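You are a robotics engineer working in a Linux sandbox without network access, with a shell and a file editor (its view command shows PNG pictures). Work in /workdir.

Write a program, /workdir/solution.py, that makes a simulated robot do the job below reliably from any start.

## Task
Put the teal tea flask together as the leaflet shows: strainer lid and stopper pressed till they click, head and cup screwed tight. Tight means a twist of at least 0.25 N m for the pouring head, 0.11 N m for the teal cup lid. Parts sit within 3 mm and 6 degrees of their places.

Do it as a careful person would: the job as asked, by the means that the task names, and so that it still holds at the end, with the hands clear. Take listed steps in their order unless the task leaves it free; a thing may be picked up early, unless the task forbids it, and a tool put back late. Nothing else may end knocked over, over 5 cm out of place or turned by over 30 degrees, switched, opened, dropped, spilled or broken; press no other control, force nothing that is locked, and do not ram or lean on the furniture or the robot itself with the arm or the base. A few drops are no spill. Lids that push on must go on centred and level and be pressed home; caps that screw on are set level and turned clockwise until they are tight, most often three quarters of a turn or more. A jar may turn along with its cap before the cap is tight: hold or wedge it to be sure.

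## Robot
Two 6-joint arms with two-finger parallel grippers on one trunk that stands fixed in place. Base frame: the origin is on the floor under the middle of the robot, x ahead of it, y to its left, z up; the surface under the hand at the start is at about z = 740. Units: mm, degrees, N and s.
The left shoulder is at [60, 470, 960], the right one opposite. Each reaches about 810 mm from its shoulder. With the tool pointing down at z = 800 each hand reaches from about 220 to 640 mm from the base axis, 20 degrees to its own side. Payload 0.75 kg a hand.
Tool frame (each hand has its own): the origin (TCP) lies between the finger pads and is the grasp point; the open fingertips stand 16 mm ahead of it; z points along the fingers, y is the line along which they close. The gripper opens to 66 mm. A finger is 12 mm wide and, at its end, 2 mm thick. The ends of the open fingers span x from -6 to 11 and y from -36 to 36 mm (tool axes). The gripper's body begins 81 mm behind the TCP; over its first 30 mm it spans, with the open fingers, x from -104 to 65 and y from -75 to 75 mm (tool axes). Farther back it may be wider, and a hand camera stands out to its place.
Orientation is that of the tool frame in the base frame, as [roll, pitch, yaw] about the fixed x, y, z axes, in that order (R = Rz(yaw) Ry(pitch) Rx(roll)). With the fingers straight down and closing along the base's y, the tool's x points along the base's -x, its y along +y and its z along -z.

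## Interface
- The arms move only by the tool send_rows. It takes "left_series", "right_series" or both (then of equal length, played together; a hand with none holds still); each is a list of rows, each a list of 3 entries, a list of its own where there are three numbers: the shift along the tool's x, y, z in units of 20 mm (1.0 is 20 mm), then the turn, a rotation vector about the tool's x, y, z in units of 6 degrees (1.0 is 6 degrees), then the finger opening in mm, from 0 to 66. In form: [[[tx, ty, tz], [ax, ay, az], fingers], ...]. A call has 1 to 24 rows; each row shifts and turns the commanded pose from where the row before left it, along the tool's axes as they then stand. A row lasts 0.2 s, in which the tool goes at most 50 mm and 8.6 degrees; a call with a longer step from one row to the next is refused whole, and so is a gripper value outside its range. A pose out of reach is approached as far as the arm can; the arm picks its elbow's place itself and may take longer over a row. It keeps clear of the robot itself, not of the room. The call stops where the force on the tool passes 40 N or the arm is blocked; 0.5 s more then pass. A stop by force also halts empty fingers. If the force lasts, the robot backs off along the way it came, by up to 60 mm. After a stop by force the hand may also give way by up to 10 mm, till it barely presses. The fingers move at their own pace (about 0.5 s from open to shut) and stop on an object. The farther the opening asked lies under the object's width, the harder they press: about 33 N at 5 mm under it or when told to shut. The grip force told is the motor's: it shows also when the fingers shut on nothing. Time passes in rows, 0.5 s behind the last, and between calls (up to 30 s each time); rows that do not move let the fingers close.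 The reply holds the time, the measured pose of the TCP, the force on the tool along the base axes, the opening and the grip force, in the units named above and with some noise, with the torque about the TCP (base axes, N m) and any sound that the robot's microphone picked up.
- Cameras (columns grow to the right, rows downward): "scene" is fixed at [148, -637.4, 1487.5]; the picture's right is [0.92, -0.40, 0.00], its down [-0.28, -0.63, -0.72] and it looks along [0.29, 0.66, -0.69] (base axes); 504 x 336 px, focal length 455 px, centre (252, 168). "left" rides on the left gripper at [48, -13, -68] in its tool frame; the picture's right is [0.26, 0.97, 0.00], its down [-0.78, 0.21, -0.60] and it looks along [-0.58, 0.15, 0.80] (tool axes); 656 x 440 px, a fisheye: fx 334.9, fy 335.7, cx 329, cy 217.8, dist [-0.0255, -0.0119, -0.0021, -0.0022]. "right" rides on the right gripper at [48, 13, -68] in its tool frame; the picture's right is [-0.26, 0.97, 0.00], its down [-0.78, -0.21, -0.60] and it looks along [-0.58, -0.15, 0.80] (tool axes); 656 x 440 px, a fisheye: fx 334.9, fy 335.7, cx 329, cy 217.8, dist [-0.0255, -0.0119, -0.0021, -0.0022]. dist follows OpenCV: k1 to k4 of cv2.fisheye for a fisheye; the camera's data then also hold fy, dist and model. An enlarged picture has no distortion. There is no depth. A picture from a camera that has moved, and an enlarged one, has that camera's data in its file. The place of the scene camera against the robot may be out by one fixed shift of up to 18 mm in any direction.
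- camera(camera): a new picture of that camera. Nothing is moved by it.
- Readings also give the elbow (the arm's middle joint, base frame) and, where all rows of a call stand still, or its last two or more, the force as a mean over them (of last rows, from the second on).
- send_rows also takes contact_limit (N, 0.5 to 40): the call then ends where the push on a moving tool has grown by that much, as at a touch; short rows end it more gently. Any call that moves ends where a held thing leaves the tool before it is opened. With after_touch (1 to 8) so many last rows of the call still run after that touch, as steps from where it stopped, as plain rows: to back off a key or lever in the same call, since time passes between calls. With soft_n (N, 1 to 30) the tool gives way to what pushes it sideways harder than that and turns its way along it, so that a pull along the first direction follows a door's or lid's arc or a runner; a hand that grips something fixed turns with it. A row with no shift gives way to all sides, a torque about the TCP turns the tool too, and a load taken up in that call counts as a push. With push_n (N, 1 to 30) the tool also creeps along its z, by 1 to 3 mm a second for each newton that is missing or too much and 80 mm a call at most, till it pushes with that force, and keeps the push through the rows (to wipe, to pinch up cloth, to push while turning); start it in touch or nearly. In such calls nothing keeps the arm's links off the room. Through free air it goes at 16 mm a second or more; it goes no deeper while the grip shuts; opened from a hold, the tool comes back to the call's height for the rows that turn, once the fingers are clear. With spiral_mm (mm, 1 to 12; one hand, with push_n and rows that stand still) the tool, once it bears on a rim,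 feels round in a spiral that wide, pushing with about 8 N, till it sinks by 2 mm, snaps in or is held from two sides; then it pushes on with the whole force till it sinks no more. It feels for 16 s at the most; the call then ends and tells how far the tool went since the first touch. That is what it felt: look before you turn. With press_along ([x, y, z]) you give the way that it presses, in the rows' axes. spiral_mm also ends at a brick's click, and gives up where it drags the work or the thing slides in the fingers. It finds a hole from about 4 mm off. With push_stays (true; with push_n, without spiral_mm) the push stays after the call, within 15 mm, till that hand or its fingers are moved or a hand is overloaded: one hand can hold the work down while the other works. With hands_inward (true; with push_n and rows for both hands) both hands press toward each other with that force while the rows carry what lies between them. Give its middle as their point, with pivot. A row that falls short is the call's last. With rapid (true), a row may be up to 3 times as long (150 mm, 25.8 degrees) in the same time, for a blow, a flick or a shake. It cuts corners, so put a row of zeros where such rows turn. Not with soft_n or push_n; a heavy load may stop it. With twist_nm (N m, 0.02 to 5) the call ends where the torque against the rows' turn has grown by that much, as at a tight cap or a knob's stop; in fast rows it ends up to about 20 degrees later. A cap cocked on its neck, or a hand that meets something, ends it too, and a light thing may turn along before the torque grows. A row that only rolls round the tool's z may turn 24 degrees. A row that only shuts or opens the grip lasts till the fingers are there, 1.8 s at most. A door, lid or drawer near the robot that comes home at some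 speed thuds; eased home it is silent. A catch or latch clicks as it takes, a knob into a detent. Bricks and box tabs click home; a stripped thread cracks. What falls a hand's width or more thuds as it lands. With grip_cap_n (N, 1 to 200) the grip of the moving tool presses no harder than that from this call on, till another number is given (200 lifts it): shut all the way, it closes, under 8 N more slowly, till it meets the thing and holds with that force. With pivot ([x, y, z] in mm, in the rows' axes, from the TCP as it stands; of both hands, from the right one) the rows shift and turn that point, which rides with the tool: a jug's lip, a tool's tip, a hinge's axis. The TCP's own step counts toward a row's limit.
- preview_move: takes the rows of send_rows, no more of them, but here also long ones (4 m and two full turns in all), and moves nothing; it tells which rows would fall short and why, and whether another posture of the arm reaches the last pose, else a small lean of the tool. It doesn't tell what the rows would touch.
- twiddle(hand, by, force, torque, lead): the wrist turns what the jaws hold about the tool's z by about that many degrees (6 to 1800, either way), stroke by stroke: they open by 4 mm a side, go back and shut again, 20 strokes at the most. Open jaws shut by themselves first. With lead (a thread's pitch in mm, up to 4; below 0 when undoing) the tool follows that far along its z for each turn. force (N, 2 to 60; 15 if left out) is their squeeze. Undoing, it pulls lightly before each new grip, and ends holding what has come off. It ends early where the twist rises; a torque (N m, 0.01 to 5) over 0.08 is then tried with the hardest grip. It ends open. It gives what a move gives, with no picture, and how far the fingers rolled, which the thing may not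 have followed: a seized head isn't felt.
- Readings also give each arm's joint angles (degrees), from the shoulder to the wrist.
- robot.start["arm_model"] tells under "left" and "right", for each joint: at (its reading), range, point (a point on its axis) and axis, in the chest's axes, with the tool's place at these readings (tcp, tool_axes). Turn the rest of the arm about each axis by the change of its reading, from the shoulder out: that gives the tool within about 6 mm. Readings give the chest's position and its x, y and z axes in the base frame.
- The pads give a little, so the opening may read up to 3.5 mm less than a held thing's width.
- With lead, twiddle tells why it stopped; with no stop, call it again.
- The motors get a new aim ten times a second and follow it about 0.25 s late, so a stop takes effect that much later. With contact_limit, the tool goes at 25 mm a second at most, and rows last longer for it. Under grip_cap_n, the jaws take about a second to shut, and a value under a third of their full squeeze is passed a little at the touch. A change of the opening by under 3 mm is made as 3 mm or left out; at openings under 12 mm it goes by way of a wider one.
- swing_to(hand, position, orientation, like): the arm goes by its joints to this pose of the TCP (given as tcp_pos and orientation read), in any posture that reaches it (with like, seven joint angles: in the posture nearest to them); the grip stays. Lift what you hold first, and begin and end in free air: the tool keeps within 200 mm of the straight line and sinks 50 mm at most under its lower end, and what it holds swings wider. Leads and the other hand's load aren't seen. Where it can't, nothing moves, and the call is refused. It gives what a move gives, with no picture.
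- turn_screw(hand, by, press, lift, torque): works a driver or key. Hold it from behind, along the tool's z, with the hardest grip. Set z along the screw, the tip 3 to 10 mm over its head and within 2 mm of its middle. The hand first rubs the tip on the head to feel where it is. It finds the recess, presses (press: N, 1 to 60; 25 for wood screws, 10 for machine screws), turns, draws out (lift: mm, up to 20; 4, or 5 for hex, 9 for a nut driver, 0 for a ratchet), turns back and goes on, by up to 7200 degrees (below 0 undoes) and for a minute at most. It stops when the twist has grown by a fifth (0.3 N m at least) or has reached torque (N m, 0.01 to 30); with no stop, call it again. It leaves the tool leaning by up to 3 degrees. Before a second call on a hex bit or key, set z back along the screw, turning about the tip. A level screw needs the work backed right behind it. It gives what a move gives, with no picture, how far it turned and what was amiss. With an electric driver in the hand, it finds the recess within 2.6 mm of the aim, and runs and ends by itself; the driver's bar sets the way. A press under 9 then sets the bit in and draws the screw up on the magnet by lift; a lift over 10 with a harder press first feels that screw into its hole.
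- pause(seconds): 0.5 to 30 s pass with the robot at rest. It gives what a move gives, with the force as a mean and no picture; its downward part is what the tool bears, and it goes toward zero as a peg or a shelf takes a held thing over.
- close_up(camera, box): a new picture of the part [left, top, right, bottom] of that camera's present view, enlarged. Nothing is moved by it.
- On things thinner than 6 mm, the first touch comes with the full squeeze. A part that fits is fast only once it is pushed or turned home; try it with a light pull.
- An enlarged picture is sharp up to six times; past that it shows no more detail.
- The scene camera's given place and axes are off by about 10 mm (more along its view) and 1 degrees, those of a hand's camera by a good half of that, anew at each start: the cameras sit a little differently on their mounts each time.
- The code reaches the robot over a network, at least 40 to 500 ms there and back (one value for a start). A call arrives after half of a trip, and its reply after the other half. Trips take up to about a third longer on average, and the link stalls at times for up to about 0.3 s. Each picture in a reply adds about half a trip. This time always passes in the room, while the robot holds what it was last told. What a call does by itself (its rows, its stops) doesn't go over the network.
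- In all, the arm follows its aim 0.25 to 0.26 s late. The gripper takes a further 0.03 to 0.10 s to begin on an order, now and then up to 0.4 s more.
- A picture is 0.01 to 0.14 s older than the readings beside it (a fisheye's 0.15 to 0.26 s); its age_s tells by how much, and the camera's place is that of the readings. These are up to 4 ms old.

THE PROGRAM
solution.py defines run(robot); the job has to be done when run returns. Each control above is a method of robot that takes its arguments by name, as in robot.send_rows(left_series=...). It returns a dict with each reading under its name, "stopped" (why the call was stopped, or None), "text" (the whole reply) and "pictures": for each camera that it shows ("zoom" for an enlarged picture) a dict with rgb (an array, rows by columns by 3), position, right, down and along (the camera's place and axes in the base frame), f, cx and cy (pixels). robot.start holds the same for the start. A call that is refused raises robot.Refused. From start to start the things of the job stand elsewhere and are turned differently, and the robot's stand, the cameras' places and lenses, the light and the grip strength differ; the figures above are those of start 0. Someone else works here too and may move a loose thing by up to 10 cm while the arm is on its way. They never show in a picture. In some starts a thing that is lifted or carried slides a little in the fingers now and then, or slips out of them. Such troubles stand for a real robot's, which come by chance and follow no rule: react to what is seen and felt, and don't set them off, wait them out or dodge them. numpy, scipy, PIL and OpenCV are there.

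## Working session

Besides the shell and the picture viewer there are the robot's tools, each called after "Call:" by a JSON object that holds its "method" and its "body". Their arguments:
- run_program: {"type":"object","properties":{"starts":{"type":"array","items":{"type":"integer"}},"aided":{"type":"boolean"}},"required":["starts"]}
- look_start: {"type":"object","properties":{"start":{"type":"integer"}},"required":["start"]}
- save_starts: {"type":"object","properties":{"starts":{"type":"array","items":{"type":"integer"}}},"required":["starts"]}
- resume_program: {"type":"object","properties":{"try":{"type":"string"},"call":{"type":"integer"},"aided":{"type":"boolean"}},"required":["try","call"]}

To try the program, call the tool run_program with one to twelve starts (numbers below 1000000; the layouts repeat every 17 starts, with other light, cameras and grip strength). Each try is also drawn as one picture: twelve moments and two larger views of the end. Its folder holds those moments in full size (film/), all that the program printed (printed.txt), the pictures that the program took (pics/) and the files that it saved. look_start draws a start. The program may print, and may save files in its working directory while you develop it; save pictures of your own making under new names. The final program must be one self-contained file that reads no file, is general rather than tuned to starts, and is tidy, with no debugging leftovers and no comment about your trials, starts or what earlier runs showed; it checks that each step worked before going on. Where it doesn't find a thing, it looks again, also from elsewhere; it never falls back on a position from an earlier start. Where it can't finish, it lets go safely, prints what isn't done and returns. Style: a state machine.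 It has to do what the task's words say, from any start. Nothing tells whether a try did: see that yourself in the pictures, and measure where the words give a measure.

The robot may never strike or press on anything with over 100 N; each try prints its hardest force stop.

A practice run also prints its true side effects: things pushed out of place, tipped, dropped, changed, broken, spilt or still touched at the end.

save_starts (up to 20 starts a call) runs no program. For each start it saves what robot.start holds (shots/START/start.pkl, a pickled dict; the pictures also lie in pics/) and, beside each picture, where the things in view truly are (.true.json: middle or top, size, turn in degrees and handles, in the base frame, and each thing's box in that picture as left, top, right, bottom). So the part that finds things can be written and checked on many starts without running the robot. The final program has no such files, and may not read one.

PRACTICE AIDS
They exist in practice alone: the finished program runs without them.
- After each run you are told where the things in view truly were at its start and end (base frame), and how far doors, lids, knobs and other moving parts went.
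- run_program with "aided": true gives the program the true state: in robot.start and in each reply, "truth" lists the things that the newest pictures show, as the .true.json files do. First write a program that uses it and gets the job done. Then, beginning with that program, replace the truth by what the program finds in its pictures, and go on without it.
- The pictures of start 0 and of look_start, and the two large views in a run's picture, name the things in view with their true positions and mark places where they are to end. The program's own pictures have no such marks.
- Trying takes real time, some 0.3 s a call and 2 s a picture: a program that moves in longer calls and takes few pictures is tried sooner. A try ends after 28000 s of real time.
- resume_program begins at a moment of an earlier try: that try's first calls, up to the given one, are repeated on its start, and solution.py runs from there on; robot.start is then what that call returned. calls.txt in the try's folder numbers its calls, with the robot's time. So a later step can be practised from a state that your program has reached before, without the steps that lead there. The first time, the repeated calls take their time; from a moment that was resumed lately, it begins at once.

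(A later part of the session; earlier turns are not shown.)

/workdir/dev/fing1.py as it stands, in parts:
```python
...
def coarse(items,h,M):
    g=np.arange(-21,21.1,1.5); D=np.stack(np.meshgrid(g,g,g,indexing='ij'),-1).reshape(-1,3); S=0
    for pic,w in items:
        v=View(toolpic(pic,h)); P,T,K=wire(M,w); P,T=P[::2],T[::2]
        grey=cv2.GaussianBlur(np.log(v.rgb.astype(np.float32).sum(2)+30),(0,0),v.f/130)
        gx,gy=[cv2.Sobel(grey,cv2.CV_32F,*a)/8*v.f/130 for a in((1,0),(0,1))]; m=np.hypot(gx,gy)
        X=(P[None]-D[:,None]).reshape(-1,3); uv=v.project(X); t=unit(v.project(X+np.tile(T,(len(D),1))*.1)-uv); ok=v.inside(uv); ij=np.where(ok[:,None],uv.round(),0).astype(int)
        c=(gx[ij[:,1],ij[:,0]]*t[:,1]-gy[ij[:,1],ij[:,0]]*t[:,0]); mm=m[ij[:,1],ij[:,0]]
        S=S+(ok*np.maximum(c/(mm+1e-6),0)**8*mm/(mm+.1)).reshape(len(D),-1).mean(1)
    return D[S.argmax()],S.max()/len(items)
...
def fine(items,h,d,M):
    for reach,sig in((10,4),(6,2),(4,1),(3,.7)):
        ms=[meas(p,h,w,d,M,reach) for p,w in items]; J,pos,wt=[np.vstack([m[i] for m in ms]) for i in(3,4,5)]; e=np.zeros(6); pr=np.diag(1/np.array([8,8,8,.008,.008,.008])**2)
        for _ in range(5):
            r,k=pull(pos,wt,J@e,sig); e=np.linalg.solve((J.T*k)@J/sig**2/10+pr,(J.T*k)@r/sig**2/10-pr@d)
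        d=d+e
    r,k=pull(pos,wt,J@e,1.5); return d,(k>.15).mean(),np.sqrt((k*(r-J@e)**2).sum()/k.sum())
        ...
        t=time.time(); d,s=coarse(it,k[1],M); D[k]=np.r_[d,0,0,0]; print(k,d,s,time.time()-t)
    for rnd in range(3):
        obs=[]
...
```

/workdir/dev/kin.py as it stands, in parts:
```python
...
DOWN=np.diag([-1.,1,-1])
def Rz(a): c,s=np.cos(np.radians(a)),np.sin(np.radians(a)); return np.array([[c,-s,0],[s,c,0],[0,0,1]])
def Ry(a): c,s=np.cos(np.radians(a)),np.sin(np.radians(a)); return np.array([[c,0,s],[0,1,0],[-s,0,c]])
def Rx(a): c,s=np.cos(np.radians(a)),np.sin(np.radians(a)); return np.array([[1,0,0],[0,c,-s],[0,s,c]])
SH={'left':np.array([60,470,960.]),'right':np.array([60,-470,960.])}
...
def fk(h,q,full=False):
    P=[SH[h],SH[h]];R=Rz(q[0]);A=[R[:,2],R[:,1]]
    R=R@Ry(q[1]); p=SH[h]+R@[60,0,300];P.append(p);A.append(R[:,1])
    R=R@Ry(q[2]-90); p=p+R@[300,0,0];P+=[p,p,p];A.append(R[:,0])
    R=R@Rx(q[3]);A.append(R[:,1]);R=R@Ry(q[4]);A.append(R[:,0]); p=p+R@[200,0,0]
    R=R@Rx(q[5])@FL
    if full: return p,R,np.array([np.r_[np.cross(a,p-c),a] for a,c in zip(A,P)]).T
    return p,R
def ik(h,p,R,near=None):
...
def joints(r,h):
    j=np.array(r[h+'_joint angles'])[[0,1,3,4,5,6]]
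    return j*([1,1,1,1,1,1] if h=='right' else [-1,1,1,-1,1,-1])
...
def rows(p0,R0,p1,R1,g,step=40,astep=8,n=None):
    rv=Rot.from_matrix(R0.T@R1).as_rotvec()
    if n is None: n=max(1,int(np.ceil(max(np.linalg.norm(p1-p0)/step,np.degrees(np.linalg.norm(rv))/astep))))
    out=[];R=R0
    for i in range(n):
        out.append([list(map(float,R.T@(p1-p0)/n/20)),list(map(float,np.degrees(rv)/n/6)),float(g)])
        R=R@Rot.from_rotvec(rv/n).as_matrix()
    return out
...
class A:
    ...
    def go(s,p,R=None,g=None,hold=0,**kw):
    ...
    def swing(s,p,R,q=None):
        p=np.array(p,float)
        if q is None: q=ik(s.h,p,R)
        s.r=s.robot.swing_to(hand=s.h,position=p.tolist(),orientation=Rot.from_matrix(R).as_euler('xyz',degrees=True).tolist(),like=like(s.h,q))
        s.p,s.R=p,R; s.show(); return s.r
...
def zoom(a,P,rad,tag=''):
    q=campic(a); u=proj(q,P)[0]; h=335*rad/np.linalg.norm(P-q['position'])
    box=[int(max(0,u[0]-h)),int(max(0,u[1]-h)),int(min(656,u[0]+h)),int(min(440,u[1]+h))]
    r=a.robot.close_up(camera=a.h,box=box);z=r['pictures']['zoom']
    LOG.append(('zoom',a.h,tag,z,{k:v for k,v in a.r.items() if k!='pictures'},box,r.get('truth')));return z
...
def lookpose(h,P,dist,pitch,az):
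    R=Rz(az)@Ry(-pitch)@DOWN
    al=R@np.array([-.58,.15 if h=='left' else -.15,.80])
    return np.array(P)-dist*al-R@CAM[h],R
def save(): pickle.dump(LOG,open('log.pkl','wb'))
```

View /tmp/a.png

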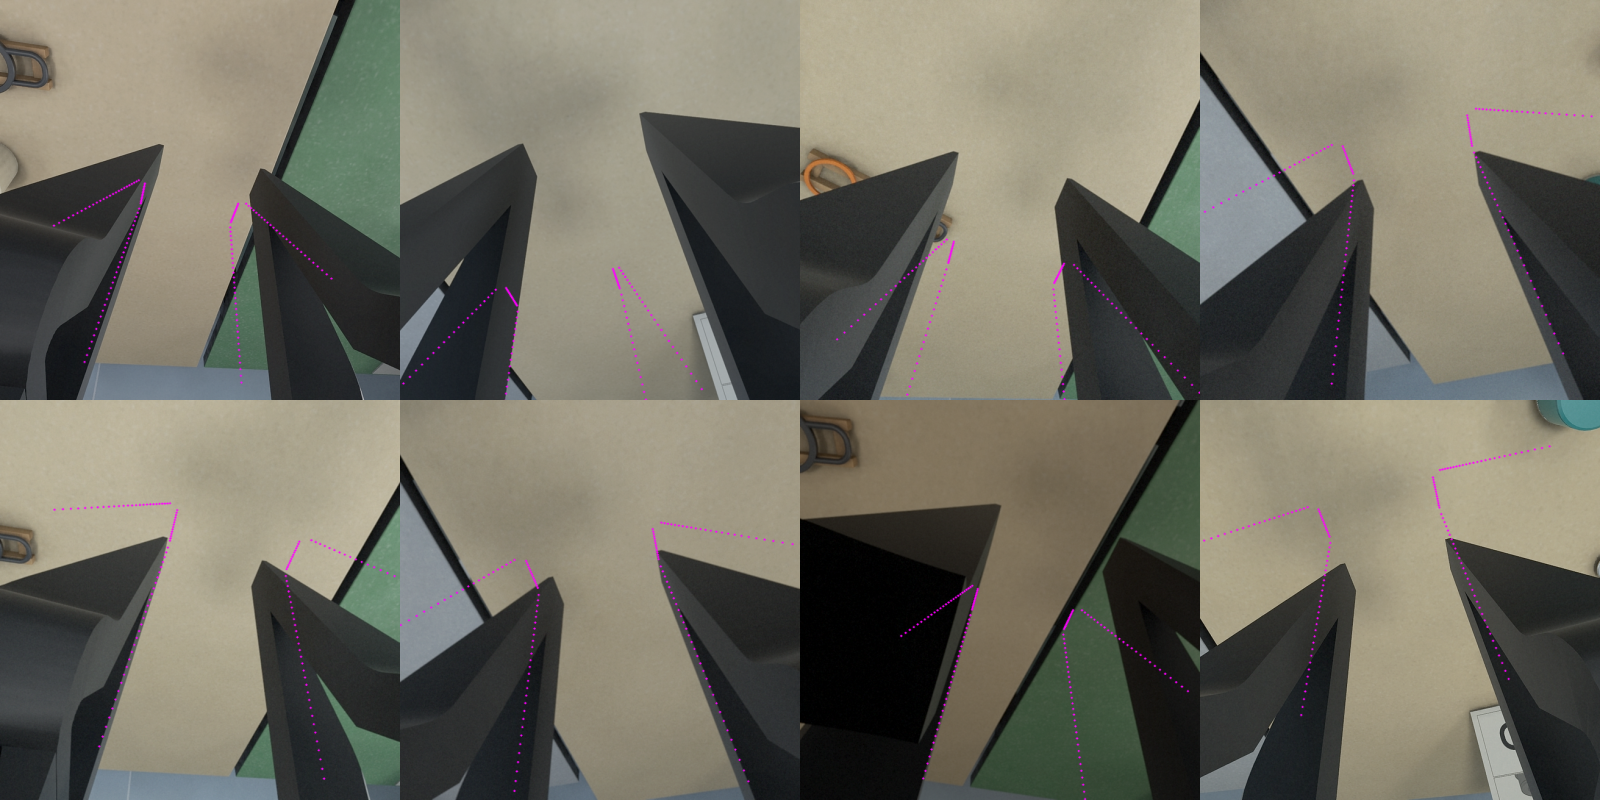

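```bash
cd /workdir; sed -i 's/np.maximum(c\/(mm+1e-6),0)/np.maximum(-c\/(mm+1e-6),0)/' dev/fing1.py; python3 dev/fing1.py
```

```text
(0, 'left') [ 3.  -4.5 -9. ] 0.6934999024981137 1.188509225845337
(0, 'right') [-12.   0.   6.] 0.6064775089369253 0.9270281791687012
(2, 'left') [-1.5 -3.   4.5] 0.6580767077188929 0.9989044666290283
(2, 'right') [ 1.5 -6.   4.5] 0.6168565858169563 0.824664831161499
(7, 'left') [  1.5  -4.5 -10.5] 0.6949996390493209 0.9865295886993408
(7, 'right') [ 3.  -1.5 -1.5] 0.634735908610132 0.8717126846313477
(13, 'left') [-16.5 -10.5   6. ] 0.6160669057696524 0.8868072032928467
(13, 'right') [ 0.   0.  -4.5] 0.7255810453267241 0.8956358432769775
(0, 'left') [ 2.5 -2.8 -7. ] [ 0.52 -0.35  0.33] 0.89 0.63
(0, 'right') [-11.2   0.6   4.7] [ 0.01 -0.27  0.07] 0.84 0.64
(2, 'left') [-1.3 -2.8  4.4] [ 0.05 -0.06  0.11] 0.84 0.77
(2, 'right') [ 0.9 -6.4  5.8] [-0.38 -0.32  0.35] 0.89 0.58
(7, 'left') [  1.6  -4.4 -10. ] [-0.09 -0.45  0.35] 0.91 0.6
(7, 'right') [ 1.6 -2.4 -0.7] [-0.29  0.34  0.22] 0.87 0.54
(13, 'left') [-16.3  -9.8   6.7] [ 0.24 -0.34 -0.  ] 0.88 0.67
(13, 'right') [ 0.7 -0.2 -4.8] [-0.11 -0.44 -0.24] 0.86 0.67
[[  4.73   0.07  15.97]
 [  5.04   2.05  15.7 ]
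 [ -4.73  -0.15  15.45]
 [-25.78   6.46 -40.  ]
 [ 14.99  20.93 -30.  ]
 [ -1.2    1.9   -2.5 ]
 [ 13.8    5.4  -30.  ]] 0.5763395449435049
(0, 'left') [ 2.2 -3.  -6.5] [ 0.34 -0.12  0.36] 0.91 0.44
(0, 'right') [-11.7   0.7   5.1] [0.1  0.11 0.04] 0.92 0.48
(2, 'left') [-1.4 -2.8  4.9] [-0.11  0.03  0.25] 0.94 0.58
(2, 'right') [ 0.6 -6.2  6.2] [-0.27 -0.06  0.34] 0.93 0.45
(7, 'left') [ 1.1 -4.6 -9.5] [-0.27 -0.16  0.4 ] 0.92 0.47
(7, 'right') [ 1.3 -1.9 -0.1] [-0.02  0.53  0.25] 0.93 0.49
(13, 'left') [-16.6  -9.7   7.1] [ 0.22 -0.14  0.06] 0.92 0.47
(13, 'right') [ 0.6 -0.4 -4.3] [-0.14 -0.31 -0.38] 0.91 0.42
[[  4.73   0.03  15.95]
 [  5.1    1.96  15.7 ]
 [ -4.73  -0.11  15.62]
 [-24.83   5.75 -40.  ]
 [ 14.61  21.89 -30.  ]
 [ -1.2    1.9   -2.5 ]
 [ 13.8    5.4  -30.  ]] 0.4585134711096495
(0, 'left') [ 2.3 -3.6 -6.3] [ 0.06 -0.2   0.22] 1.0 0.25
(0, 'right') [-11.9   1.1   5.1] [0.34 0.2  0.15] 1.0 0.26
(2, 'left') [-1.6 -2.3  4.7] [0.17 0.26 0.36] 1.0 0.32
(2, 'right') [ 0.8 -5.8  6.4] [-0.02 -0.2   0.47] 0.99 0.37
(7, 'left') [ 1.1 -5.3 -9.3] [-0.57 -0.21  0.25] 0.99 0.25
(7, 'right') [ 1.3 -1.4  0.1] [0.25 0.47 0.38] 1.0 0.35
(13, 'left') [-16.7  -9.5   7.1] [ 0.32 -0.09  0.09] 1.0 0.32
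(13, 'right') [ 0.6  0.2 -4.1] [ 0.15 -0.37 -0.23] 1.0 0.27
[[  4.73   0.02  15.94]
 [  5.15   1.86  15.7 ]
 [ -4.73  -0.09  15.69]
 [-24.59   5.57 -40.  ]
 [ 14.49  22.24 -30.  ]
 [ -1.2    1.9   -2.5 ]
 [ 13.8    5.4  -30.  ]] 0.280167117695156
```

View /tmp/a.png

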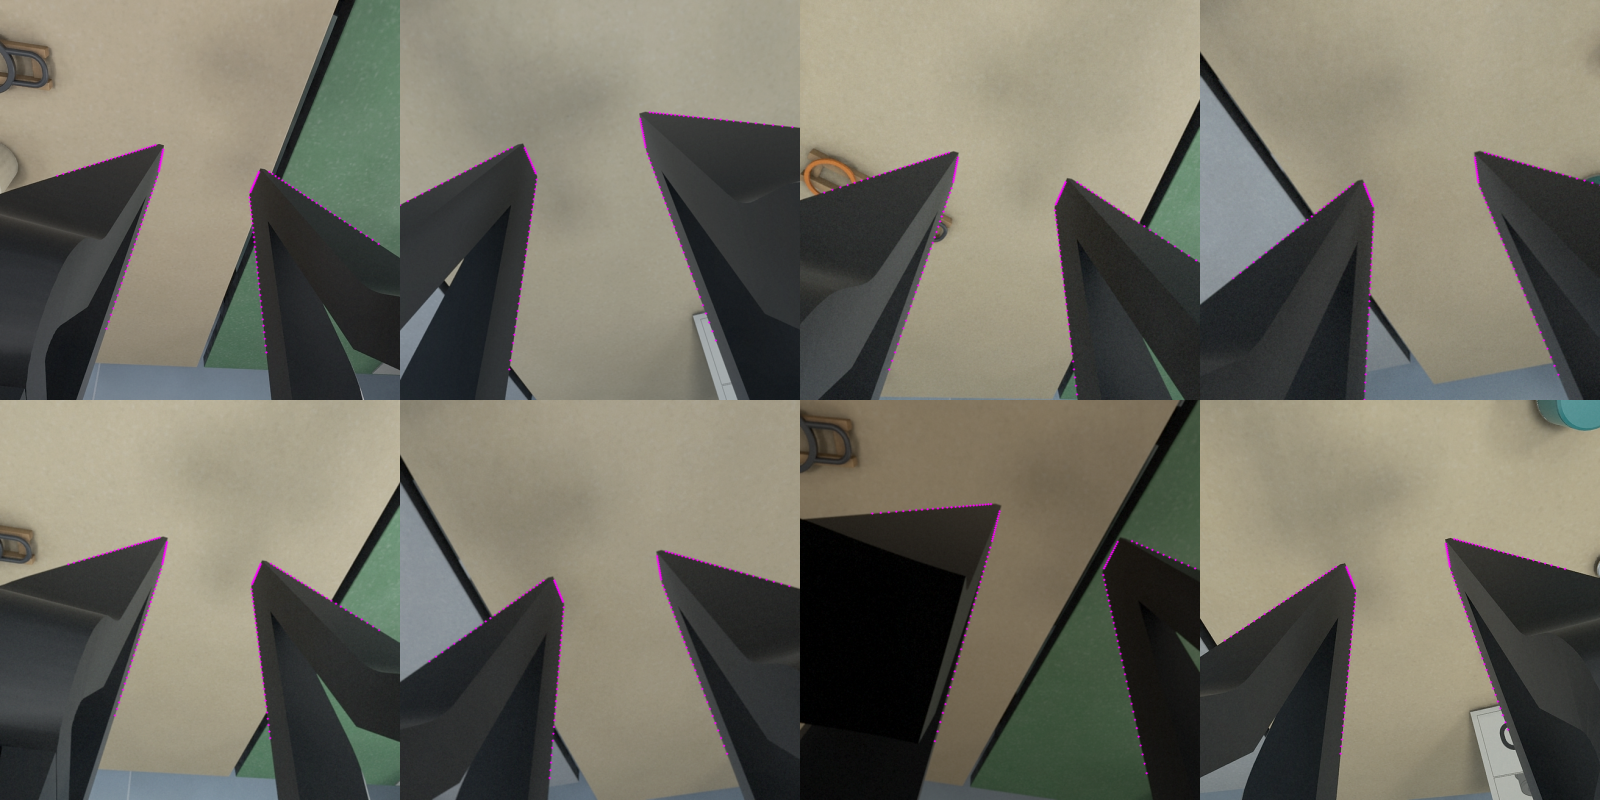

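```bash
cd /workdir; sed -i 's/for rnd in range(3)/for rnd in range(7)/' dev/fing1.py; python3 dev/fing1.py | tail -16; cat > /tmp/t.py <<'E'
import sys; sys.path.insert(0,'/workdir/dev')
from fing1 import *
M,D=pickle.load(open('dev/fm1.pkl','rb'))
A=[]
for n in range(17):
    s=pickle.load(open(f'shots/{n}/start.pkl','rb'))
    for h in('left','right'):
        it=[(s['pictures'][h],66.)]; d,sc=coarse(it,h,M); d,s2,rms=fine(it,h,np.r_[d,0,0,0],M); A.append(d); print(n,h,round(sc,2),d[:3].round(1),np.degrees(d[3:]).round(2),round(s2,2),round(rms,2))
A=np.array(A); print(A.mean(0),A.std(0),A[::2].mean(0),A[1::2].mean(0))
E
python3 /tmp/t.py
```

```text
 [ 13.8    5.4  -30.  ]] 0.27045716517117924
(0, 'left') [ 2.3 -3.5 -6.2] [ 0.11 -0.21  0.26] 1.0 0.14
(0, 'right') [-11.9   1.    5.1] [0.3  0.23 0.13] 1.0 0.17
(2, 'left') [-1.7 -2.2  4.6] [0.26 0.37 0.4 ] 1.0 0.19
(2, 'right') [ 0.7 -5.7  6.5] [-0.01 -0.19  0.47] 0.99 0.34
(7, 'left') [ 1.1 -5.2 -9.2] [-0.55 -0.21  0.28] 1.0 0.17
(7, 'right') [ 1.2 -1.5  0.1] [0.18 0.57 0.36] 1.0 0.28
(13, 'left') [-16.7  -9.7   7.2] [ 0.23 -0.07  0.03] 0.99 0.36
(13, 'right') [ 0.6  0.1 -4.1] [ 0.12 -0.38 -0.25] 1.0 0.18
[[  4.73   0.02  15.94]
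 [  5.15   1.86  15.7 ]
 [ -4.73  -0.09  15.7 ]
 [-24.59   5.57 -40.  ]
 [ 14.48  22.28 -30.  ]
 [ -1.2    1.9   -2.5 ]
 [ 13.8    5.4  -30.  ]] 0.2706792512956664
0 left 0.71 [ 2.  -3.7 -6. ] [-0.03 -0.11  0.21] 0.99 0.17
0 right 0.72 [-11.9   0.8   5.3] [0.16 0.14 0.03] 1.0 0.17
1 left 0.64 [-2.6 -0.7 13.1] [-0.33 -0.13  0.48] 0.89 0.7
1 right 0.79 [-2.1 -2.9 -4.5] [-0.15 -0.49  0.18] 1.0 0.31
2 left 0.67 [-1.8 -2.5  5. ] [0.02 0.23 0.28] 1.0 0.25
2 right 0.76 [ 0.6 -6.   6.7] [-0.12 -0.14  0.37] 0.96 0.28
3 left 0.61 [-8.6  2.2  6.3] [-0.06 -0.21  0.03] 0.94 0.29
3 right 0.66 [ 1.6  3.6 -5.2] [-0.1  -0.33 -0.04] 1.0 0.24
4 left 0.75 [-2.9 10.8 -4.3] [ 0.15 -0.27 -0.32] 1.0 0.17
4 right 0.76 [ 1.3 -3.2 -1. ] [-0.3  -0.18  0.28] 1.0 0.16
5 left 0.7 [-8.1  9.   8.6] [-0.27 -0.08 -0.14] 1.0 0.18
5 right 0.64 [-3.2  0.4  1.1] [-0.1  -0.01  0.28] 0.99 0.26
6 left 0.62 [-12.6  -2.5   0.8] [-0.28 -0.02  0.18] 0.99 0.19
6 right 0.73 [-9.9 -3.3  6.6] [-0.01 -0.14 -0.14] 1.0 0.15
7 left 0.75 [ 1.  -4.8 -9. ] [-0.43 -0.14  0.38] 1.0 0.17
7 right 0.72 [ 1.4 -1.9  0.6] [-0.    0.25  0.23] 1.0 0.33
8 left 0.73 [-1.1  0.8 -6.8] [-0.08 -0.25  0.41] 1.0 0.29
8 right 0.7 [-11.7  -0.2   6.7] [ 0.39 -0.22 -0.4 ] 0.99 0.16
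9 left 0.72 [-1.3  3.   1.4] [-0.07 -0.13 -0.15] 0.99 0.22
9 right 0.77 [ 3.7  1.6 -4.8] [ 0.04 -0.36 -0.01] 0.99 0.3
10 left 0.75 [ 0.8  5.7 -8. ] [ 0.25  0.1  -0.43] 1.0 0.15
10 right 0.73 [-6.5 -3.9 -0.1] [ 0.21 -0.56 -0.16] 1.0 0.34
11 left 0.67 [-1.7  4.6 -3.2] [-0.48 -0.23  0.23] 1.0 0.26
11 right 0.74 [-10.1  -2.6  -0.6] [ 0.45 -0.25 -0.18] 0.99 0.25
12 left 0.7 [ -2.    0.9 -11.8] [-0.24 -0.27  0.6 ] 1.0 0.23
12 right 0.71 [-4.4  6.7  3.5] [-0.16 -0.4   0.35] 0.98 0.33
13 left 0.66 [-16.8  -9.6   7.5] [ 0.19 -0.03  0.05] 0.98 0.23
13 right 0.8 [ 0.3  0.2 -3.9] [ 0.13 -0.24 -0.24] 1.0 0.14
14 left 0.59 [-8.7 -5.4  3.7] [-0.06  0.09  0.07] 0.99 0.17
14 right 0.77 [ 0.5 -1.  -3.2] [-0.1  -0.1   0.06] 1.0 0.09
15 left 0.64 [-7.1 -3.2  4.3] [ 0.19 -0.36 -0.13] 0.99 0.29
15 right 0.74 [-5.7 -2.7 10.3] [0.01 0.31 0.02] 1.0 0.2
16 left 0.74 [-9.7  5.6  6.1] [-0.08 -0.38 -0.18] 1.0 0.24
16 right 0.72 [-3.9 -5.5 -4.3] [-0.32 -0.18  0.53] 0.99 0.25
[-4.16296781 -0.28109399  0.60813525 -0.0007981  -0.00261675  0.0014004 ] [5.05526295 4.42992392 5.98269209 0.00375652 0.00349739 0.00461416] [-4.78343265  0.60731804  0.44651647 -0.00164126 -0.00224995  0.00161047] [-3.54250297 -1.16950602  0.76975404  0.00004505 -0.00298355  0.00119033]
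```

```bash
cd /workdir; cat > /tmp/k.py <<'E'
import sys,glob; sys.path.insert(0,'/workdir/dev')
from kin import *
import matplotlib
E
python3 /tmp/k.py 2>&1 | tail -1; cat > /tmp/k.py <<'E'
import sys,glob; sys.path.insert(0,'/workdir/dev')
from kin import *
np.set_printoptions(linewidth=200,suppress=True)
for f in sorted(glob.glob('runs/00[567]*/log.pkl')):
  L=pickle.load(open(f,'rb'))
  for h in('left','right'):
    X=[];Y=[];Q=[]
    for e in L:
        if e[0]=='move' and e[1]==h and not e[4]['stopped']:
            r=e[4]; q=joints(r,h); qc=ik(h,e[2],e[3],q)
            if qc is None or np.abs(qc-q).max()>5: continue
            J=fk(h,q,True)[2]; w=np.r_[np.array(r[h+'_contact_force'])/1000,r[h+'_torque']]
            X.append(np.radians(qc-q)); Y.append(J.T@w); Q.append(q)
    if len(X)<15: continue
    X,Y,Q=map(np.array,(X,Y,Q)); print(f[5:16],h,len(X),end=' ')
    for j in range(6):
        a=np.radians(Q[:,1]); b=np.radians(Q[:,1]+Q[:,2])
        B=np.c_[X[:,j],np.ones(len(X))]
        if j in(1,2) and Q[:,1].std()>8: B=np.c_[B,np.sin(a),np.cos(a),np.sin(b),np.cos(b)]
        c=np.linalg.lstsq(B,Y[:,j],rcond=None)[0]; print('| %.0f (%.2f/%.2f)'%(c[0],(Y[:,j]-B@c).std(),Y[:,j].std()),end=' ')
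    print()
E
python3 /tmp/k.py
```

```text
ModuleNotFoundError: No module named 'matplotlib'
005_start0/ left 63 | -49 (0.27/0.28) | -11 (0.74/0.77) | -118 (1.12/1.31) | 1 (0.11/0.11) | -79 (0.82/0.85) | -1 (0.02/0.02) 
005_start0/ right 63 | -83 (0.28/0.31) | -10 (0.79/0.80) | -80 (1.27/1.38) | 1 (0.12/0.12) | -30 (0.89/0.89) | -1 (0.02/0.02) 
005_start3/ left 63 | -26 (0.23/0.24) | -22 (0.87/0.92) | -51 (1.44/1.60) | -4 (0.09/0.09) | -60 (1.00/1.05) | -1 (0.02/0.02) 
005_start3/ right 63 | -37 (0.31/0.31) | -11 (0.97/0.98) | 0 (1.62/1.68) | -6 (0.12/0.12) | -92 (0.98/1.09) | -2 (0.02/0.02) 
005_start5/ left 63 | -23 (0.29/0.29) | -17 (0.68/0.72) | -60 (1.11/1.24) | -10 (0.12/0.12) | -43 (0.79/0.81) | -2 (0.02/0.02) 
005_start5/ right 63 | -43 (0.25/0.26) | -14 (0.86/0.88) | -143 (1.26/1.45) | -4 (0.11/0.11) | -84 (0.88/0.94) | -2 (0.02/0.02) 
007_start0/ left 31 | -32 (0.22/0.24) | -36 (0.58/1.07) | -129 (0.76/1.60) | 1 (0.09/0.09) | 6 (1.04/1.04) | 0 (0.02/0.02) 
007_start0/ right 31 | -32 (0.25/0.27) | -34 (0.55/1.00) | -122 (0.67/1.55) | 5 (0.08/0.09) | 65 (0.96/1.05) | -1 (0.03/0.03) 
007_start13 left 24 | -56 (0.25/0.30) | -37 (0.69/1.09) | -88 (0.75/1.62) | 10 (0.11/0.12) | 15 (1.01/1.02) | -3 (0.03/0.03) 
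007_start13 right 22 | -30 (0.23/0.25) | -32 (0.53/1.13) | -96 (0.72/1.66) | -2 (0.12/0.12) | 20 (0.92/0.93) | -1 (0.02/0.02) 
007_start2/ left 31 | -19 (0.25/0.26) | -37 (0.58/1.07) | -106 (0.69/1.55) | 1 (0.12/0.12) | 19 (0.82/0.83) | 0 (0.02/0.02) 
007_start2/ right 28 | -30 (0.27/0.28) | -24 (0.79/1.18) | -152 (0.73/1.73) | 2 (0.13/0.13) | 3 (1.03/1.03) | -2 (0.03/0.03) 
007_start7/ left 28 | -7 (0.28/0.28) | -32 (0.42/1.15) | -46 (0.80/1.76) | -3 (0.12/0.12) | 68 (1.09/1.21) | -1 (0.02/0.02) 
007_start7/ right 37 | -17 (0.23/0.24) | -35 (0.56/1.21) | -108 (0.67/1.86) | -10 (0.09/0.10) | 78 (0.83/1.02) | 0 (0.03/0.03) 
```

```bash
cd /workdir
cat > dev/expA.py <<'E'

def run(robot):
    L=A(robot,'left'); Rr=A(robot,'right')
    Rr.swing([280,-400,1020],DOWN)
    az=np.degrees(np.arctan2(20-470,290-60)); R=Rz(az)@DOWN
    L.swing([290,20,850],R); L.go([290,20,850],g=0,hold=4)
    def show(tag=''):
        r=L.r; q=joints(r,'left'); qc=ik('left',L.p,L.R,q)
        print('   ',tag,'p',r['left_tcp_pos'],'dq',(qc-q).round(2) if qc is not None else None,'Fm',r.get('left_mean force'),'T',r['left_torque'])
    for z in (800,780,770,760,750,740,730,720,700,680,660,640,660,700,740,780,820):
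        L.go([290,20,z],hold=3,step=5); show()
        if L.r['stopped']: print(L.r['text']); break
    L.swing([290,20,850],R); L.go([290,20,800],hold=3)
    L.go([290,20,700],contact_limit=5); show('contact'); print(L.r['text'][:600])
    for i in range(2): L.go(L.p,hold=5); show('hold')
    L.go(L.p+[0,0,30],hold=3); show('up30')
    L.swing([290,20,850],R); L.go([290,20,770],hold=3)
    for n in (5,15,25):
        L.r=robot.send_rows(left_series=[[[0,0,0],[0,0,0],0]]*24,push_n=n); show('push %d'%n); print(L.r['text'][:400])
    for i in range(2): L.go(L.p,hold=5); show('hold')
    L.go(L.p+[0,0,30],hold=3); show('up30')
    L.go(L.p+[0,0,50],hold=3); show('up80')
    save()
E
cat dev/kin.py dev/expA.py > solution.py
```

```text
(no output)
```

Call:
{"method": "run_program", "body": {"starts": [3], "aided": true}}

```text
start 3: the program ran to its end; ended at 58 s after 25 calls; force stops 1, the hardest at 45 N; side effects: none; picture: runs/008_start3/film.png
truly, at the start (base frame, mm): teal flask body middle [503.0, -98.0, 802.0], turned 137.0 degrees; grip sleeve middle [306.0, 143.0, 765.0], turned 79.0 degrees; orange seal middle [505.0, 257.0, 754.0], turned -72.0 degrees; carry ring middle [474.0, 352.0, 755.0], turned 108.0 degrees; leaf basket middle [378.0, -97.0, 770.0], turned 15.0 degrees; strainer lid middle [424.0, 143.0, 750.0], turned 48.0 degrees; pouring head middle [470.0, 34.0, 764.0], turned 165.0 degrees; red stopper middle [382.0, -12.0, 749.0], turned 107.0 degrees; teal cup lid middle [405.0, -174.0, 765.0], turned -23.0 degrees; ring rest middle [488.0, 310.0, 746.0], turned -72.0 degrees; leaflet middle [737.0, 8.0, 873.0], turned -86.0 degrees
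truly, at the end (base frame, mm): teal flask body middle [503.0, -98.0, 802.0], turned 137.0 degrees; grip sleeve middle [306.0, 143.0, 765.0], turned 79.0 degrees; orange seal middle [505.0, 257.0, 754.0], turned -72.0 degrees; carry ring middle [474.0, 352.0, 755.0], turned 108.0 degrees; leaf basket middle [378.0, -97.0, 770.0], turned 15.0 degrees; strainer lid middle [424.0, 143.0, 750.0], turned 48.0 degrees; pouring head middle [470.0, 34.0, 764.0], turned 165.0 degrees; red stopper middle [382.0, -12.0, 749.0], turned 107.0 degrees; teal cup lid middle [405.0, -174.0, 765.0], turned -23.0 degrees; ring rest middle [488.0, 310.0, 746.0], turned -72.0 degrees; leaflet middle [737.0, 8.0, 873.0], turned -86.0 degrees
 1.4, -3.1] w 0.0 
l 33.7 c [290.  20. 770.] e [-0.7  2.1 -2.9] [0.6 0.2 0. ] F [0.7, 0.3, 2.0] w 0.0 
    push 5 p [289.2, 22.3, 754.9] dq [-0.03 -1.74 -0.05 -0.1   1.19  0.  ] Fm [-0.73, 2.08, 7.51] T [0.07, 0.07, 0.0]
t: 39.3
left_tcp_pos: [289.2, 22.3, 754.9]
left_orientation: [179.9, -0.5, 117.1]
left_contact_force: [-1.0, 2.0, 7.6]
left_mean force: [-0.73, 2.08, 7.51]
left_torque: [0.07, 0.07, 0.0]
left_gripper_width: 0.0
left_grasp_force: 0.1
left_joint angles: [62.9, 46.2, 0.0, 78.3, -0.1, 56.1, 0.0]
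left_elbow: [176.9, 240.0, 1125.1]
right_tcp_pos: [279.7, -399.8, 1014.8]
right_orientation: [-179.6, -1.2,
    push 15 p [289.3, 22.2, 754.9] dq [-0.03 -1.74 -0.05 -0.2   1.29  0.  ] Fm [-3.63, 8.15, 16.99] T [0.21, 0.11, 0.0]
t: 44.8
left_tcp_pos: [289.3, 22.2, 754.9]
left_orientation: [179.9, -0.5, 117.1]
left_contact_force: [-3.6, 9.1, 16.8]
left_mean force: [-3.63, 8.15, 16.99]
left_torque: [0.21, 0.11, 0.0]
left_gripper_width: 0.0
left_grasp_force: 0.1
left_joint angles: [62.9, 46.2, 0.0, 78.3, -0.2, 56.0, 0.0]
left_elbow: [176.9, 240.0, 1125.1]
right_tcp_pos: [279.7, -399.8, 1014.8]
right_orientation: [-179.7, -1.
    push 25 p [289.4, 22.1, 754.8] dq [-0.03 -1.74 -0.05 -0.2   1.29  0.  ] Fm [-7.14, 15.11, 26.44] T [0.38, 0.24, 0.02]
t: 50.4
left_tcp_pos: [289.4, 22.1, 754.8]
left_orientation: [179.9, -0.4, 117.1]
left_contact_force: [-6.9, 16.1, 26.6]
left_mean force: [-7.14, 15.11, 26.44]
left_torque: [0.38, 0.24, 0.02]
left_gripper_width: 0.0
left_grasp_force: 0.1
left_joint angles: [62.9, 46.2, 0.0, 78.3, -0.2, 56.0, 0.0]
left_elbow: [176.9, 240.0, 1125.1]
right_tcp_pos: [279.7, -399.8, 1014.8]
right_orientation: [-179.7, 
l 52.4 c [290.  20. 770.] e [ -0.6   2.1 -15.2] [0.4 0.  0. ] F [-8.2, 15.2, 26.9] w 0.0 
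    hold p [289.4, 22.1, 754.8] dq [-0.03 -1.74 -0.05 -0.2   1.29  0.  ] Fm [-7.52, 15.39, 27.01] T [0.38, 0.23, 0.03]
l 54.3 c [290.  20. 770.] e [ -0.6   2.1 -15.2] [0.4 0.  0. ] F [-7.7, 15.3, 27.2] w 0.0 
    hold p [289.4, 22.1, 754.8] dq [-0.03 -1.74 -0.05 -0.2   1.29  0.  ] Fm [-7.24, 15.54, 26.93] T [0.36, 0.24, 0.0]
l 55.9 c [290.  20. 800.] e [ -2.6   7.  -44.4] [1.9 0.9 0. ] F [-0.4, 1.8, -1.8] w 0.0 
    up30 p [287.4, 27.0, 755.6] dq [-0.03 -4.88 -0.46 -0.2   3.24  0.  ] Fm [-0.76, 0.97, -1.05] T [-0.15, -0.07, 0.0]
l 57.6 c [290.  20. 850.] e [ -4.5  10.1 -54.4] [3.1 1.5 0. ] F [-1.2, 1.5, -3.9] w 0.0 
    up80 p [285.5, 30.1, 795.6] dq [-0.03 -5.25 -1.89 -0.1   3.75 -0.  ] Fm [-0.6, 1.42, -3.56] T [-0.14, -0.11, -0.02]
```

```bash
cd /workdir; head -90 runs/008_start3/printed.txt | grep -v '^\(left\|right\)_\(ori\|elb\|gras\|grip\)' | cut -c1-260
```

```text
r 1.6 c [ 280. -400. 1020.] e [ 2.   1.7 -4.2] [-0.4  1.2 -0.2] F [4.9, 2.2, 1.4] w 65.9 
l 3.2 c [290.  20. 850.] e [-1.8  5.9 -5.6] [1.2 0.6 0.4] F [-4.2, 7.6, 0.5] w 65.9 
l 5.6 c [290.  20. 850.] e [-2.   4.4 -5.6] [1.  0.5 0.1] F [-2.8, 5.3, 1.0] w 0.0 
l 9.0 c [290.  20. 800.] e [ 0.3  0.4 -1.7] [0.3 0.1 0.2] F [0.7, -1.4, 1.6] w 0.0 
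     p [290.3, 20.4, 798.3] dq [-0.03 -0.48  0.44  0.   -0.36  0.1 ] Fm [0.86, -1.79, 2.27] T [0.14, 0.09, 0.01]
l 11.1 c [290.  20. 780.] e [-0.2  1.5 -1.5] [0.5 0.1 0.2] F [0.4, -0.3, 2.3] w 0.0 
     p [289.8, 21.5, 778.5] dq [-0.03 -0.32  0.15 -0.1  -0.32  0.2 ] Fm [0.25, -0.29, 1.98] T [0.14, 0.08, -0.01]
l 12.9 c [290.  20. 770.] e [-0.1  1.4 -2.2] [0.5 0.1 0.2] F [0.3, 1.0, 2.8] w 0.0 
     p [289.9, 21.4, 767.8] dq [-0.03 -0.44  0.25 -0.1  -0.41  0.2 ] Fm [-0.12, 0.45, 2.2] T [0.15, 0.09, 0.02]
l 14.7 c [290.  20. 760.] e [ 0.   1.  -1.5] [0.2 0.  0.2] F [0.7, -1.6, 1.9] w 0.0 
     p [290.0, 21.0, 758.5] dq [-0.03 -0.33  0.18 -0.1  -0.16  0.2 ] Fm [1.34, -1.84, 2.34] T [0.15, 0.08, 0.02]
l 16.4 c [290.  20. 750.] e [-0.1  1.2  5. ] [0.3 0.  0.2] F [-3.4, 8.8, 17.4] w 0.0 
     p [289.9, 21.2, 755.0] dq [-0.03  0.42  0.05 -0.1  -0.88  0.2 ] Fm [-3.23, 7.19, 16.15] T [0.3, 0.16, 0.04]
l 18.2 c [290.  20. 740.] e [ 0.1  1.2 14.9] [0.3 0.  0.2] F [-8.4, 15.3, 33.3] w 0.0 
     p [290.1, 21.2, 754.9] dq [-0.03  1.61 -0.05 -0.1  -1.96  0.2 ] Fm [-7.34, 15.0, 31.87] T [0.67, 0.37, 0.01]
l 19.4 c [290.  20. 730.] e [ 1.2  1.6 25.3] [ 0.3 -0.2  0. ] F [0.1, 2.0, -0.7] w 0.0 stopped in row 3 (left hand): the force on the tool passed its limit at 45 N (the readings are from after the stop); the commanded pose is now the measured one
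     p [291.2, 21.6, 755.3] dq [-0.13  2.92 -0.22 -0.4  -3.    0.1 ] Fm None T [-0.04, -0.08, -0.05]
t: 19.4
left_tcp_pos: [291.2, 21.6, 755.3]
left_contact_force: [0.1, 2.0, -0.7]
left_torque: [-0.04, -0.08, -0.05]
left_joint angles: [62.8, 46.2, 0.0, 78.2, -0.4, 55.9, 0.1]
right_tcp_pos: [279.6, -400.0, 1014.7]
right_contact_force: [-0.6, -0.2, 0.3]
right_torque: [-0.04, -0.04, 0.02]
right_joint angles: [17.7, -22.8, 0.0, 121.5, 0.0, 82.7, 18.0]
left joints allow a turn about the tool's z of: [170.0, -170.0]
chest position: [-0.1, -0.1, 960.0]
chest axes: [[1.0, 0.0, 0.0], [0.0, 1.0, 0.0], [0.0, 0.0, 1.0]]
stops so far: 1, the hardest at 45 N
stopped in row 3 (left hand): the force on the tool passed its limit at 45 N (the readings are from after the stop); the commanded pose is now the measured one
l 20.6 c [290.  20. 850.] e [ -4.1   8.9 -28.4] [2.6 1.2 0.1] F [-1.0, 1.7, -4.2] w 0.0 
l 22.3 c [290.  20. 800.] e [-0.2  0.5 -2. ] [0.4 0.2 0.1] F [0.8, -2.1, 2.0] w 0.0 
l 25.4 c [290.  20. 700.] e [-0.6  1.8 55.2] [0.3 0.1 0. ] F [-1.4, 2.2, 1.2] w 0.0 stopped in row 2 (left hand): the force on the tool changed by as much as was asked; the commanded pose now lies on the row's line, as far along as the tool got
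    contact p [289.4, 21.8, 755.2] dq [-0.03  6.85 -1.34  0.   -5.81 -0.  ] Fm None T [-0.15, -0.01, -0.03]
t: 25.4
left_tcp_pos: [289.4, 21.8, 755.2]
left_contact_force: [-1.4, 2.2, 1.2]
left_torque: [-0.15, -0.01, -0.03]
left_joint angles: [62.9, 46.1, 0.0, 78.4, 0.0, 55.8, 0.0]
right_tcp_pos: [279.7, -399.9, 1014.7]
right_contact_force: [-0.7, 0.2, 0.2]
right_torque: [-0.09, -0.01, -0.03]
right_joint angles: [17.7, -22.8, 0.0, 121.5, 0.0, 82.7, 18.0]
left
l 27.3 c [290.  20. 700.] e [-0.6  1.7 55.4] [0.3 0.1 0. ] F [0.4, 1.3, -0.1] w 0.0 
    hold p [289.4, 21.7, 755.4] dq [-0.03  6.85 -1.34  0.   -5.81 -0.  ] Fm [-0.68, 1.51, -0.04] T [-0.07, 0.02, -0.02]
l 29.3 c [290.  20. 700.] e [-0.6  1.6 55.4] [0.3 0.1 0. ] F [-0.9, 0.7, -0.2] w 0.0 
    hold p [289.4, 21.6, 755.4] dq [-0.03  6.85 -1.34  0.   -5.81 -0.  ] Fm [-0.47, 1.23, -0.1] T [-0.12, -0.03, -0.01]
l 30.8 c [290.  20. 730.] e [-2.6  5.4 40.9] [1.4 0.7 0. ] F [1.8, -4.2, -4.0] w 0.0 
    up30 p [287.4, 25.4, 770.9] dq [-0.03  4.72 -0.42  0.   -6.   -0.  ] Fm [2.57, -5.41, -3.61] T [-0.15, -0.03, 0.03]
l 31.9 c [290.  20. 850.] e [ -4.6   8.6 -28.7] [2.9 1.5 0. ] F [-0.2, 1.4, -3.1] w 0.0 
l 33.7 c [290.  20. 770.] e [-0.7  2.1 -2.9] [0.6 0.2 0. ] F [0.7, 0.3, 2.0] w 0.0 
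    push 5 p [289.2, 22.3, 754.9] dq [-0.03 -1.74 -0.05 -0.1   1.19  0.  ] Fm [-0.73, 2.08, 7.51] T [0.07, 0.07, 0.0]
t: 39.3
left_tcp_pos: [289.2, 22.3, 754.9]
left_contact_force: [-1.0, 2.0, 7.6]
left_mean force: [-0.73, 2.08, 7.51]
left_torque: [0.07, 0.07, 0.0]
left_joint angles: [62.9, 46.2, 0.0, 78.3, -0.1, 56.1, 0.0]
right_tcp_pos: [279.7, -399.8, 1014.8]
    push 15 p [289.3, 22.2, 754.9] dq [-0.03 -1.74 -0.05 -0.2   1.29  0.  ] Fm [-3.63, 8.15, 16.99] T [0.21, 0.11, 0.0]
t: 44.8
left_tcp_pos: [289.3, 22.2, 754.9]
left_contact_force: [-3.6, 9.1, 16.8]
left_mean force: [-3.63, 8.15, 16.99]
left_torque: [0.21, 0.11, 0.0]
```

```bash
cd /workdir
cat > dev/expB.py <<'E'

def jgo(a,qs,**kw):
    rr=[]
    for q in qs:
        p,R=fk(a.h,q); rr+=rows(a.p,a.R,p,R,a.g); a.p,a.R=p,R
    for i in range(0,len(rr),24): a.r=a.robot.send_rows(**{a.h+'_series':rr[i:i+24]},**kw)
    a.show()
def run(robot):
    L=A(robot,'left'); Rr=A(robot,'right'); L.quiet=Rr.quiet=True
    T={t['name']:t for t in robot.start['truth']}
    def park(a): a.swing([280,SH[a.h][1]*.85,1020],DOWN)
    park(L);park(Rr); D=[]
    for a in(L,Rr):
        s=1 if a.h=='right' else -1
        for r,z,pitch,az,side in((300,950,0,0,0),(400,950,0,20,0),(480,950,0,40,0),(540,940,0,60,0),(550,940,15,60,15),(620,950,30,60,0),(660,950,35,60,0),(480,940,50,60,-15),(560,960,60,60,0)):
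            p=np.array([SH[a.h][0]+r*np.cos(np.radians(az)),SH[a.h][1]+s*r*np.sin(np.radians(az)),z]); R=Rz(s*az)@Rx(side)@Ry(-pitch)@DOWN
            q=ik(a.h,p,R); a.swing(p,R)
            for sg in([1,-1,1,1,1,1],[-1,1,-1,-1,-1,-1]):
                d=np.array(sg)*[2,5,3,2,2,2]
                for n in(4,12):
                    jgo(a,[q-d]*3+[q-d*(1-k/n) for k in range(1,n+1)]+[q]*2)
                    D.append((a.h,q,np.array(sg),n,{k:v for k,v in a.r.items() if k!='pictures'}))
        P=np.array(T['pouring head']['centre']); az=np.degrees(np.arctan2(*(P-SH[a.h])[1::-1]))
        p,R=lookpose(a.h,P,200,15,az); q=ik(a.h,p,R)
        if q is not None and q[2]>25:
            a.swing(p+[0,0,30],R)
            for j in range(6):
                for sg in(1,-1):
                    d=np.eye(6)[j]*sg*(5 if j==1 else 3)
                    jgo(a,[q-d]*3+[q-d*(1-k/6) for k in range(1,7)]+[q]*4); zoom(a,P,60,(j,sg))
        park(a)
    save(); pickle.dump(D,open('fr.pkl','wb'))
E
cat dev/kin.py dev/expB.py > solution.py
```

```text
(no output)
```

Call:
{"method": "run_program", "body": {"starts": [3,2,21], "aided": true}}

```text
start 3: the program ran to its end; ended at 382 s after 144 calls; force stops 0; side effects: none; picture: runs/009_start3/film.png
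truly, at the start (base frame, mm): teal flask body middle [503.0, -98.0, 802.0], turned 137.0 degrees; grip sleeve middle [306.0, 143.0, 765.0], turned 79.0 degrees; orange seal middle [505.0, 257.0, 754.0], turned -72.0 degrees; carry ring middle [474.0, 352.0, 755.0], turned 108.0 degrees; leaf basket middle [378.0, -97.0, 770.0], turned 15.0 degrees; strainer lid middle [424.0, 143.0, 750.0], turned 48.0 degrees; pouring head middle [470.0, 34.0, 764.0], turned 165.0 degrees; red stopper middle [382.0, -12.0, 749.0], turned 107.0 degrees; teal cup lid middle [405.0, -174.0, 765.0], turned -23.0 degrees; ring rest middle [488.0, 310.0, 746.0], turned -72.0 degrees; leaflet middle [737.0, 8.0, 873.0], turned -86.0 degrees
truly, at the end (base frame, mm): teal flask body middle [503.0, -98.0, 802.0], turned 137.0 degrees; grip sleeve middle [306.0, 143.0, 765.0], turned 79.0 degrees; orange seal middle [505.0, 257.0, 754.0], turned -72.0 degrees; carry ring middle [474.0, 352.0, 755.0], turned 108.0 degrees; leaf basket middle [378.0, -97.0, 770.0], turned 15.0 degrees; strainer lid middle [424.0, 143.0, 750.0], turned 48.0 degrees; pouring head middle [470.0, 34.0, 764.0], turned 165.0 degrees; red stopper middle [382.0, -12.0, 749.0], turned 107.0 degrees; teal cup lid middle [405.0, -174.0, 765.0], turned -23.0 degrees; ring rest middle [488.0, 310.0, 746.0], turned -72.0 degrees

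start 2: the program ran to its end; ended at 358 s after 144 calls; force stops 0; side effects: none; picture: runs/009_start2/film.png
truly, at the start (base frame, mm): teal flask body middle [510.0, 61.0, 802.0], turned -147.0 degrees; grip sleeve middle [322.0, 182.0, 765.0], turned 143.0 degrees; orange seal middle [438.0, 259.0, 754.0], turned -117.0 degrees; carry ring middle [483.0, 348.0, 755.0], turned 63.0 degrees; leaf basket middle [322.0, 11.0, 770.0], turned 3.0 degrees; strainer lid middle [540.0, 177.0, 750.0], turned -4.0 degrees; pouring head middle [458.0, -31.0, 764.0], turned 18.0 degrees; red stopper middle [365.0, -222.0, 749.0], turned 147.0 degrees; teal cup lid middle [531.0, -253.0, 765.0], turned -44.0 degrees; ring rest middle [463.0, 308.0, 746.0], turned -117.0 degrees
truly, at the end (base frame, mm): teal flask body middle [510.0, 61.0, 802.0], turned -147.0 degrees; grip sleeve middle [322.0, 182.0, 765.0], turned 143.0 degrees; orange seal middle [438.0, 259.0, 754.0], turned -117.0 degrees; carry ring middle [483.0, 348.0, 755.0], turned 63.0 degrees; leaf basket middle [320.0, 8.0, 770.0], turned 2.0 degrees; strainer lid middle [540.0, 177.0, 750.0], turned -4.0 degrees; pouring head middle [458.0, -31.0, 764.0], turned 18.0 degrees; red stopper middle [365.0, -222.0, 749.0], turned 147.0 degrees; teal cup lid middle [531.0, -253.0, 765.0], turned -44.0 degrees; ring rest middle [463.0, 308.0, 746.0], turned -117.0 degrees

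start 21: the program ran to its end; ended at 388 s after 144 calls; force stops 0; side effects: none; picture: runs/009_start21/film.png
truly, at the start (base frame, mm): teal flask body middle [322.0, 65.0, 802.0], turned -32.0 degrees; grip sleeve middle [441.0, 128.0, 765.0], turned 5.0 degrees; orange seal middle [478.0, 230.0, 754.0], turned -89.0 degrees; carry ring middle [477.0, 330.0, 755.0], turned 91.0 degrees; leaf basket middle [563.0, 31.0, 770.0], turned -64.0 degrees; strainer lid middle [358.0, 439.0, 750.0], turned -22.0 degrees; pouring head middle [378.0, -49.0, 764.0], turned -18.0 degrees; red stopper middle [558.0, -73.0, 749.0], turned 132.0 degrees; teal cup lid middle [459.0, -284.0, 765.0], turned -71.0 degrees; ring rest middle [478.0, 285.0, 746.0], turned -89.0 degrees
truly, at the end (base frame, mm): teal flask body middle [368.0, 153.0, 767.0], turned -30.0 degrees; grip sleeve middle [441.0, 128.0, 765.0], turned 5.0 degrees; orange seal middle [478.0, 230.0, 754.0], turned -89.0 degrees; carry ring middle [477.0, 330.0, 755.0], turned 91.0 degrees; leaf basket middle [563.0, 31.0, 770.0], turned -64.0 degrees; strainer lid middle [358.0, 439.0, 750.0], turned -22.0 degrees; pouring head middle [378.0, -49.0, 764.0], turned -18.0 degrees; red stopper middle [558.0, -73.0, 749.0], turned 132.0 degrees; teal cup lid middle [459.0, -284.0, 765.0], turned -71.0 degrees; ring rest middle [478.0, 285.0, 746.0], turned -89.0 degrees
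```

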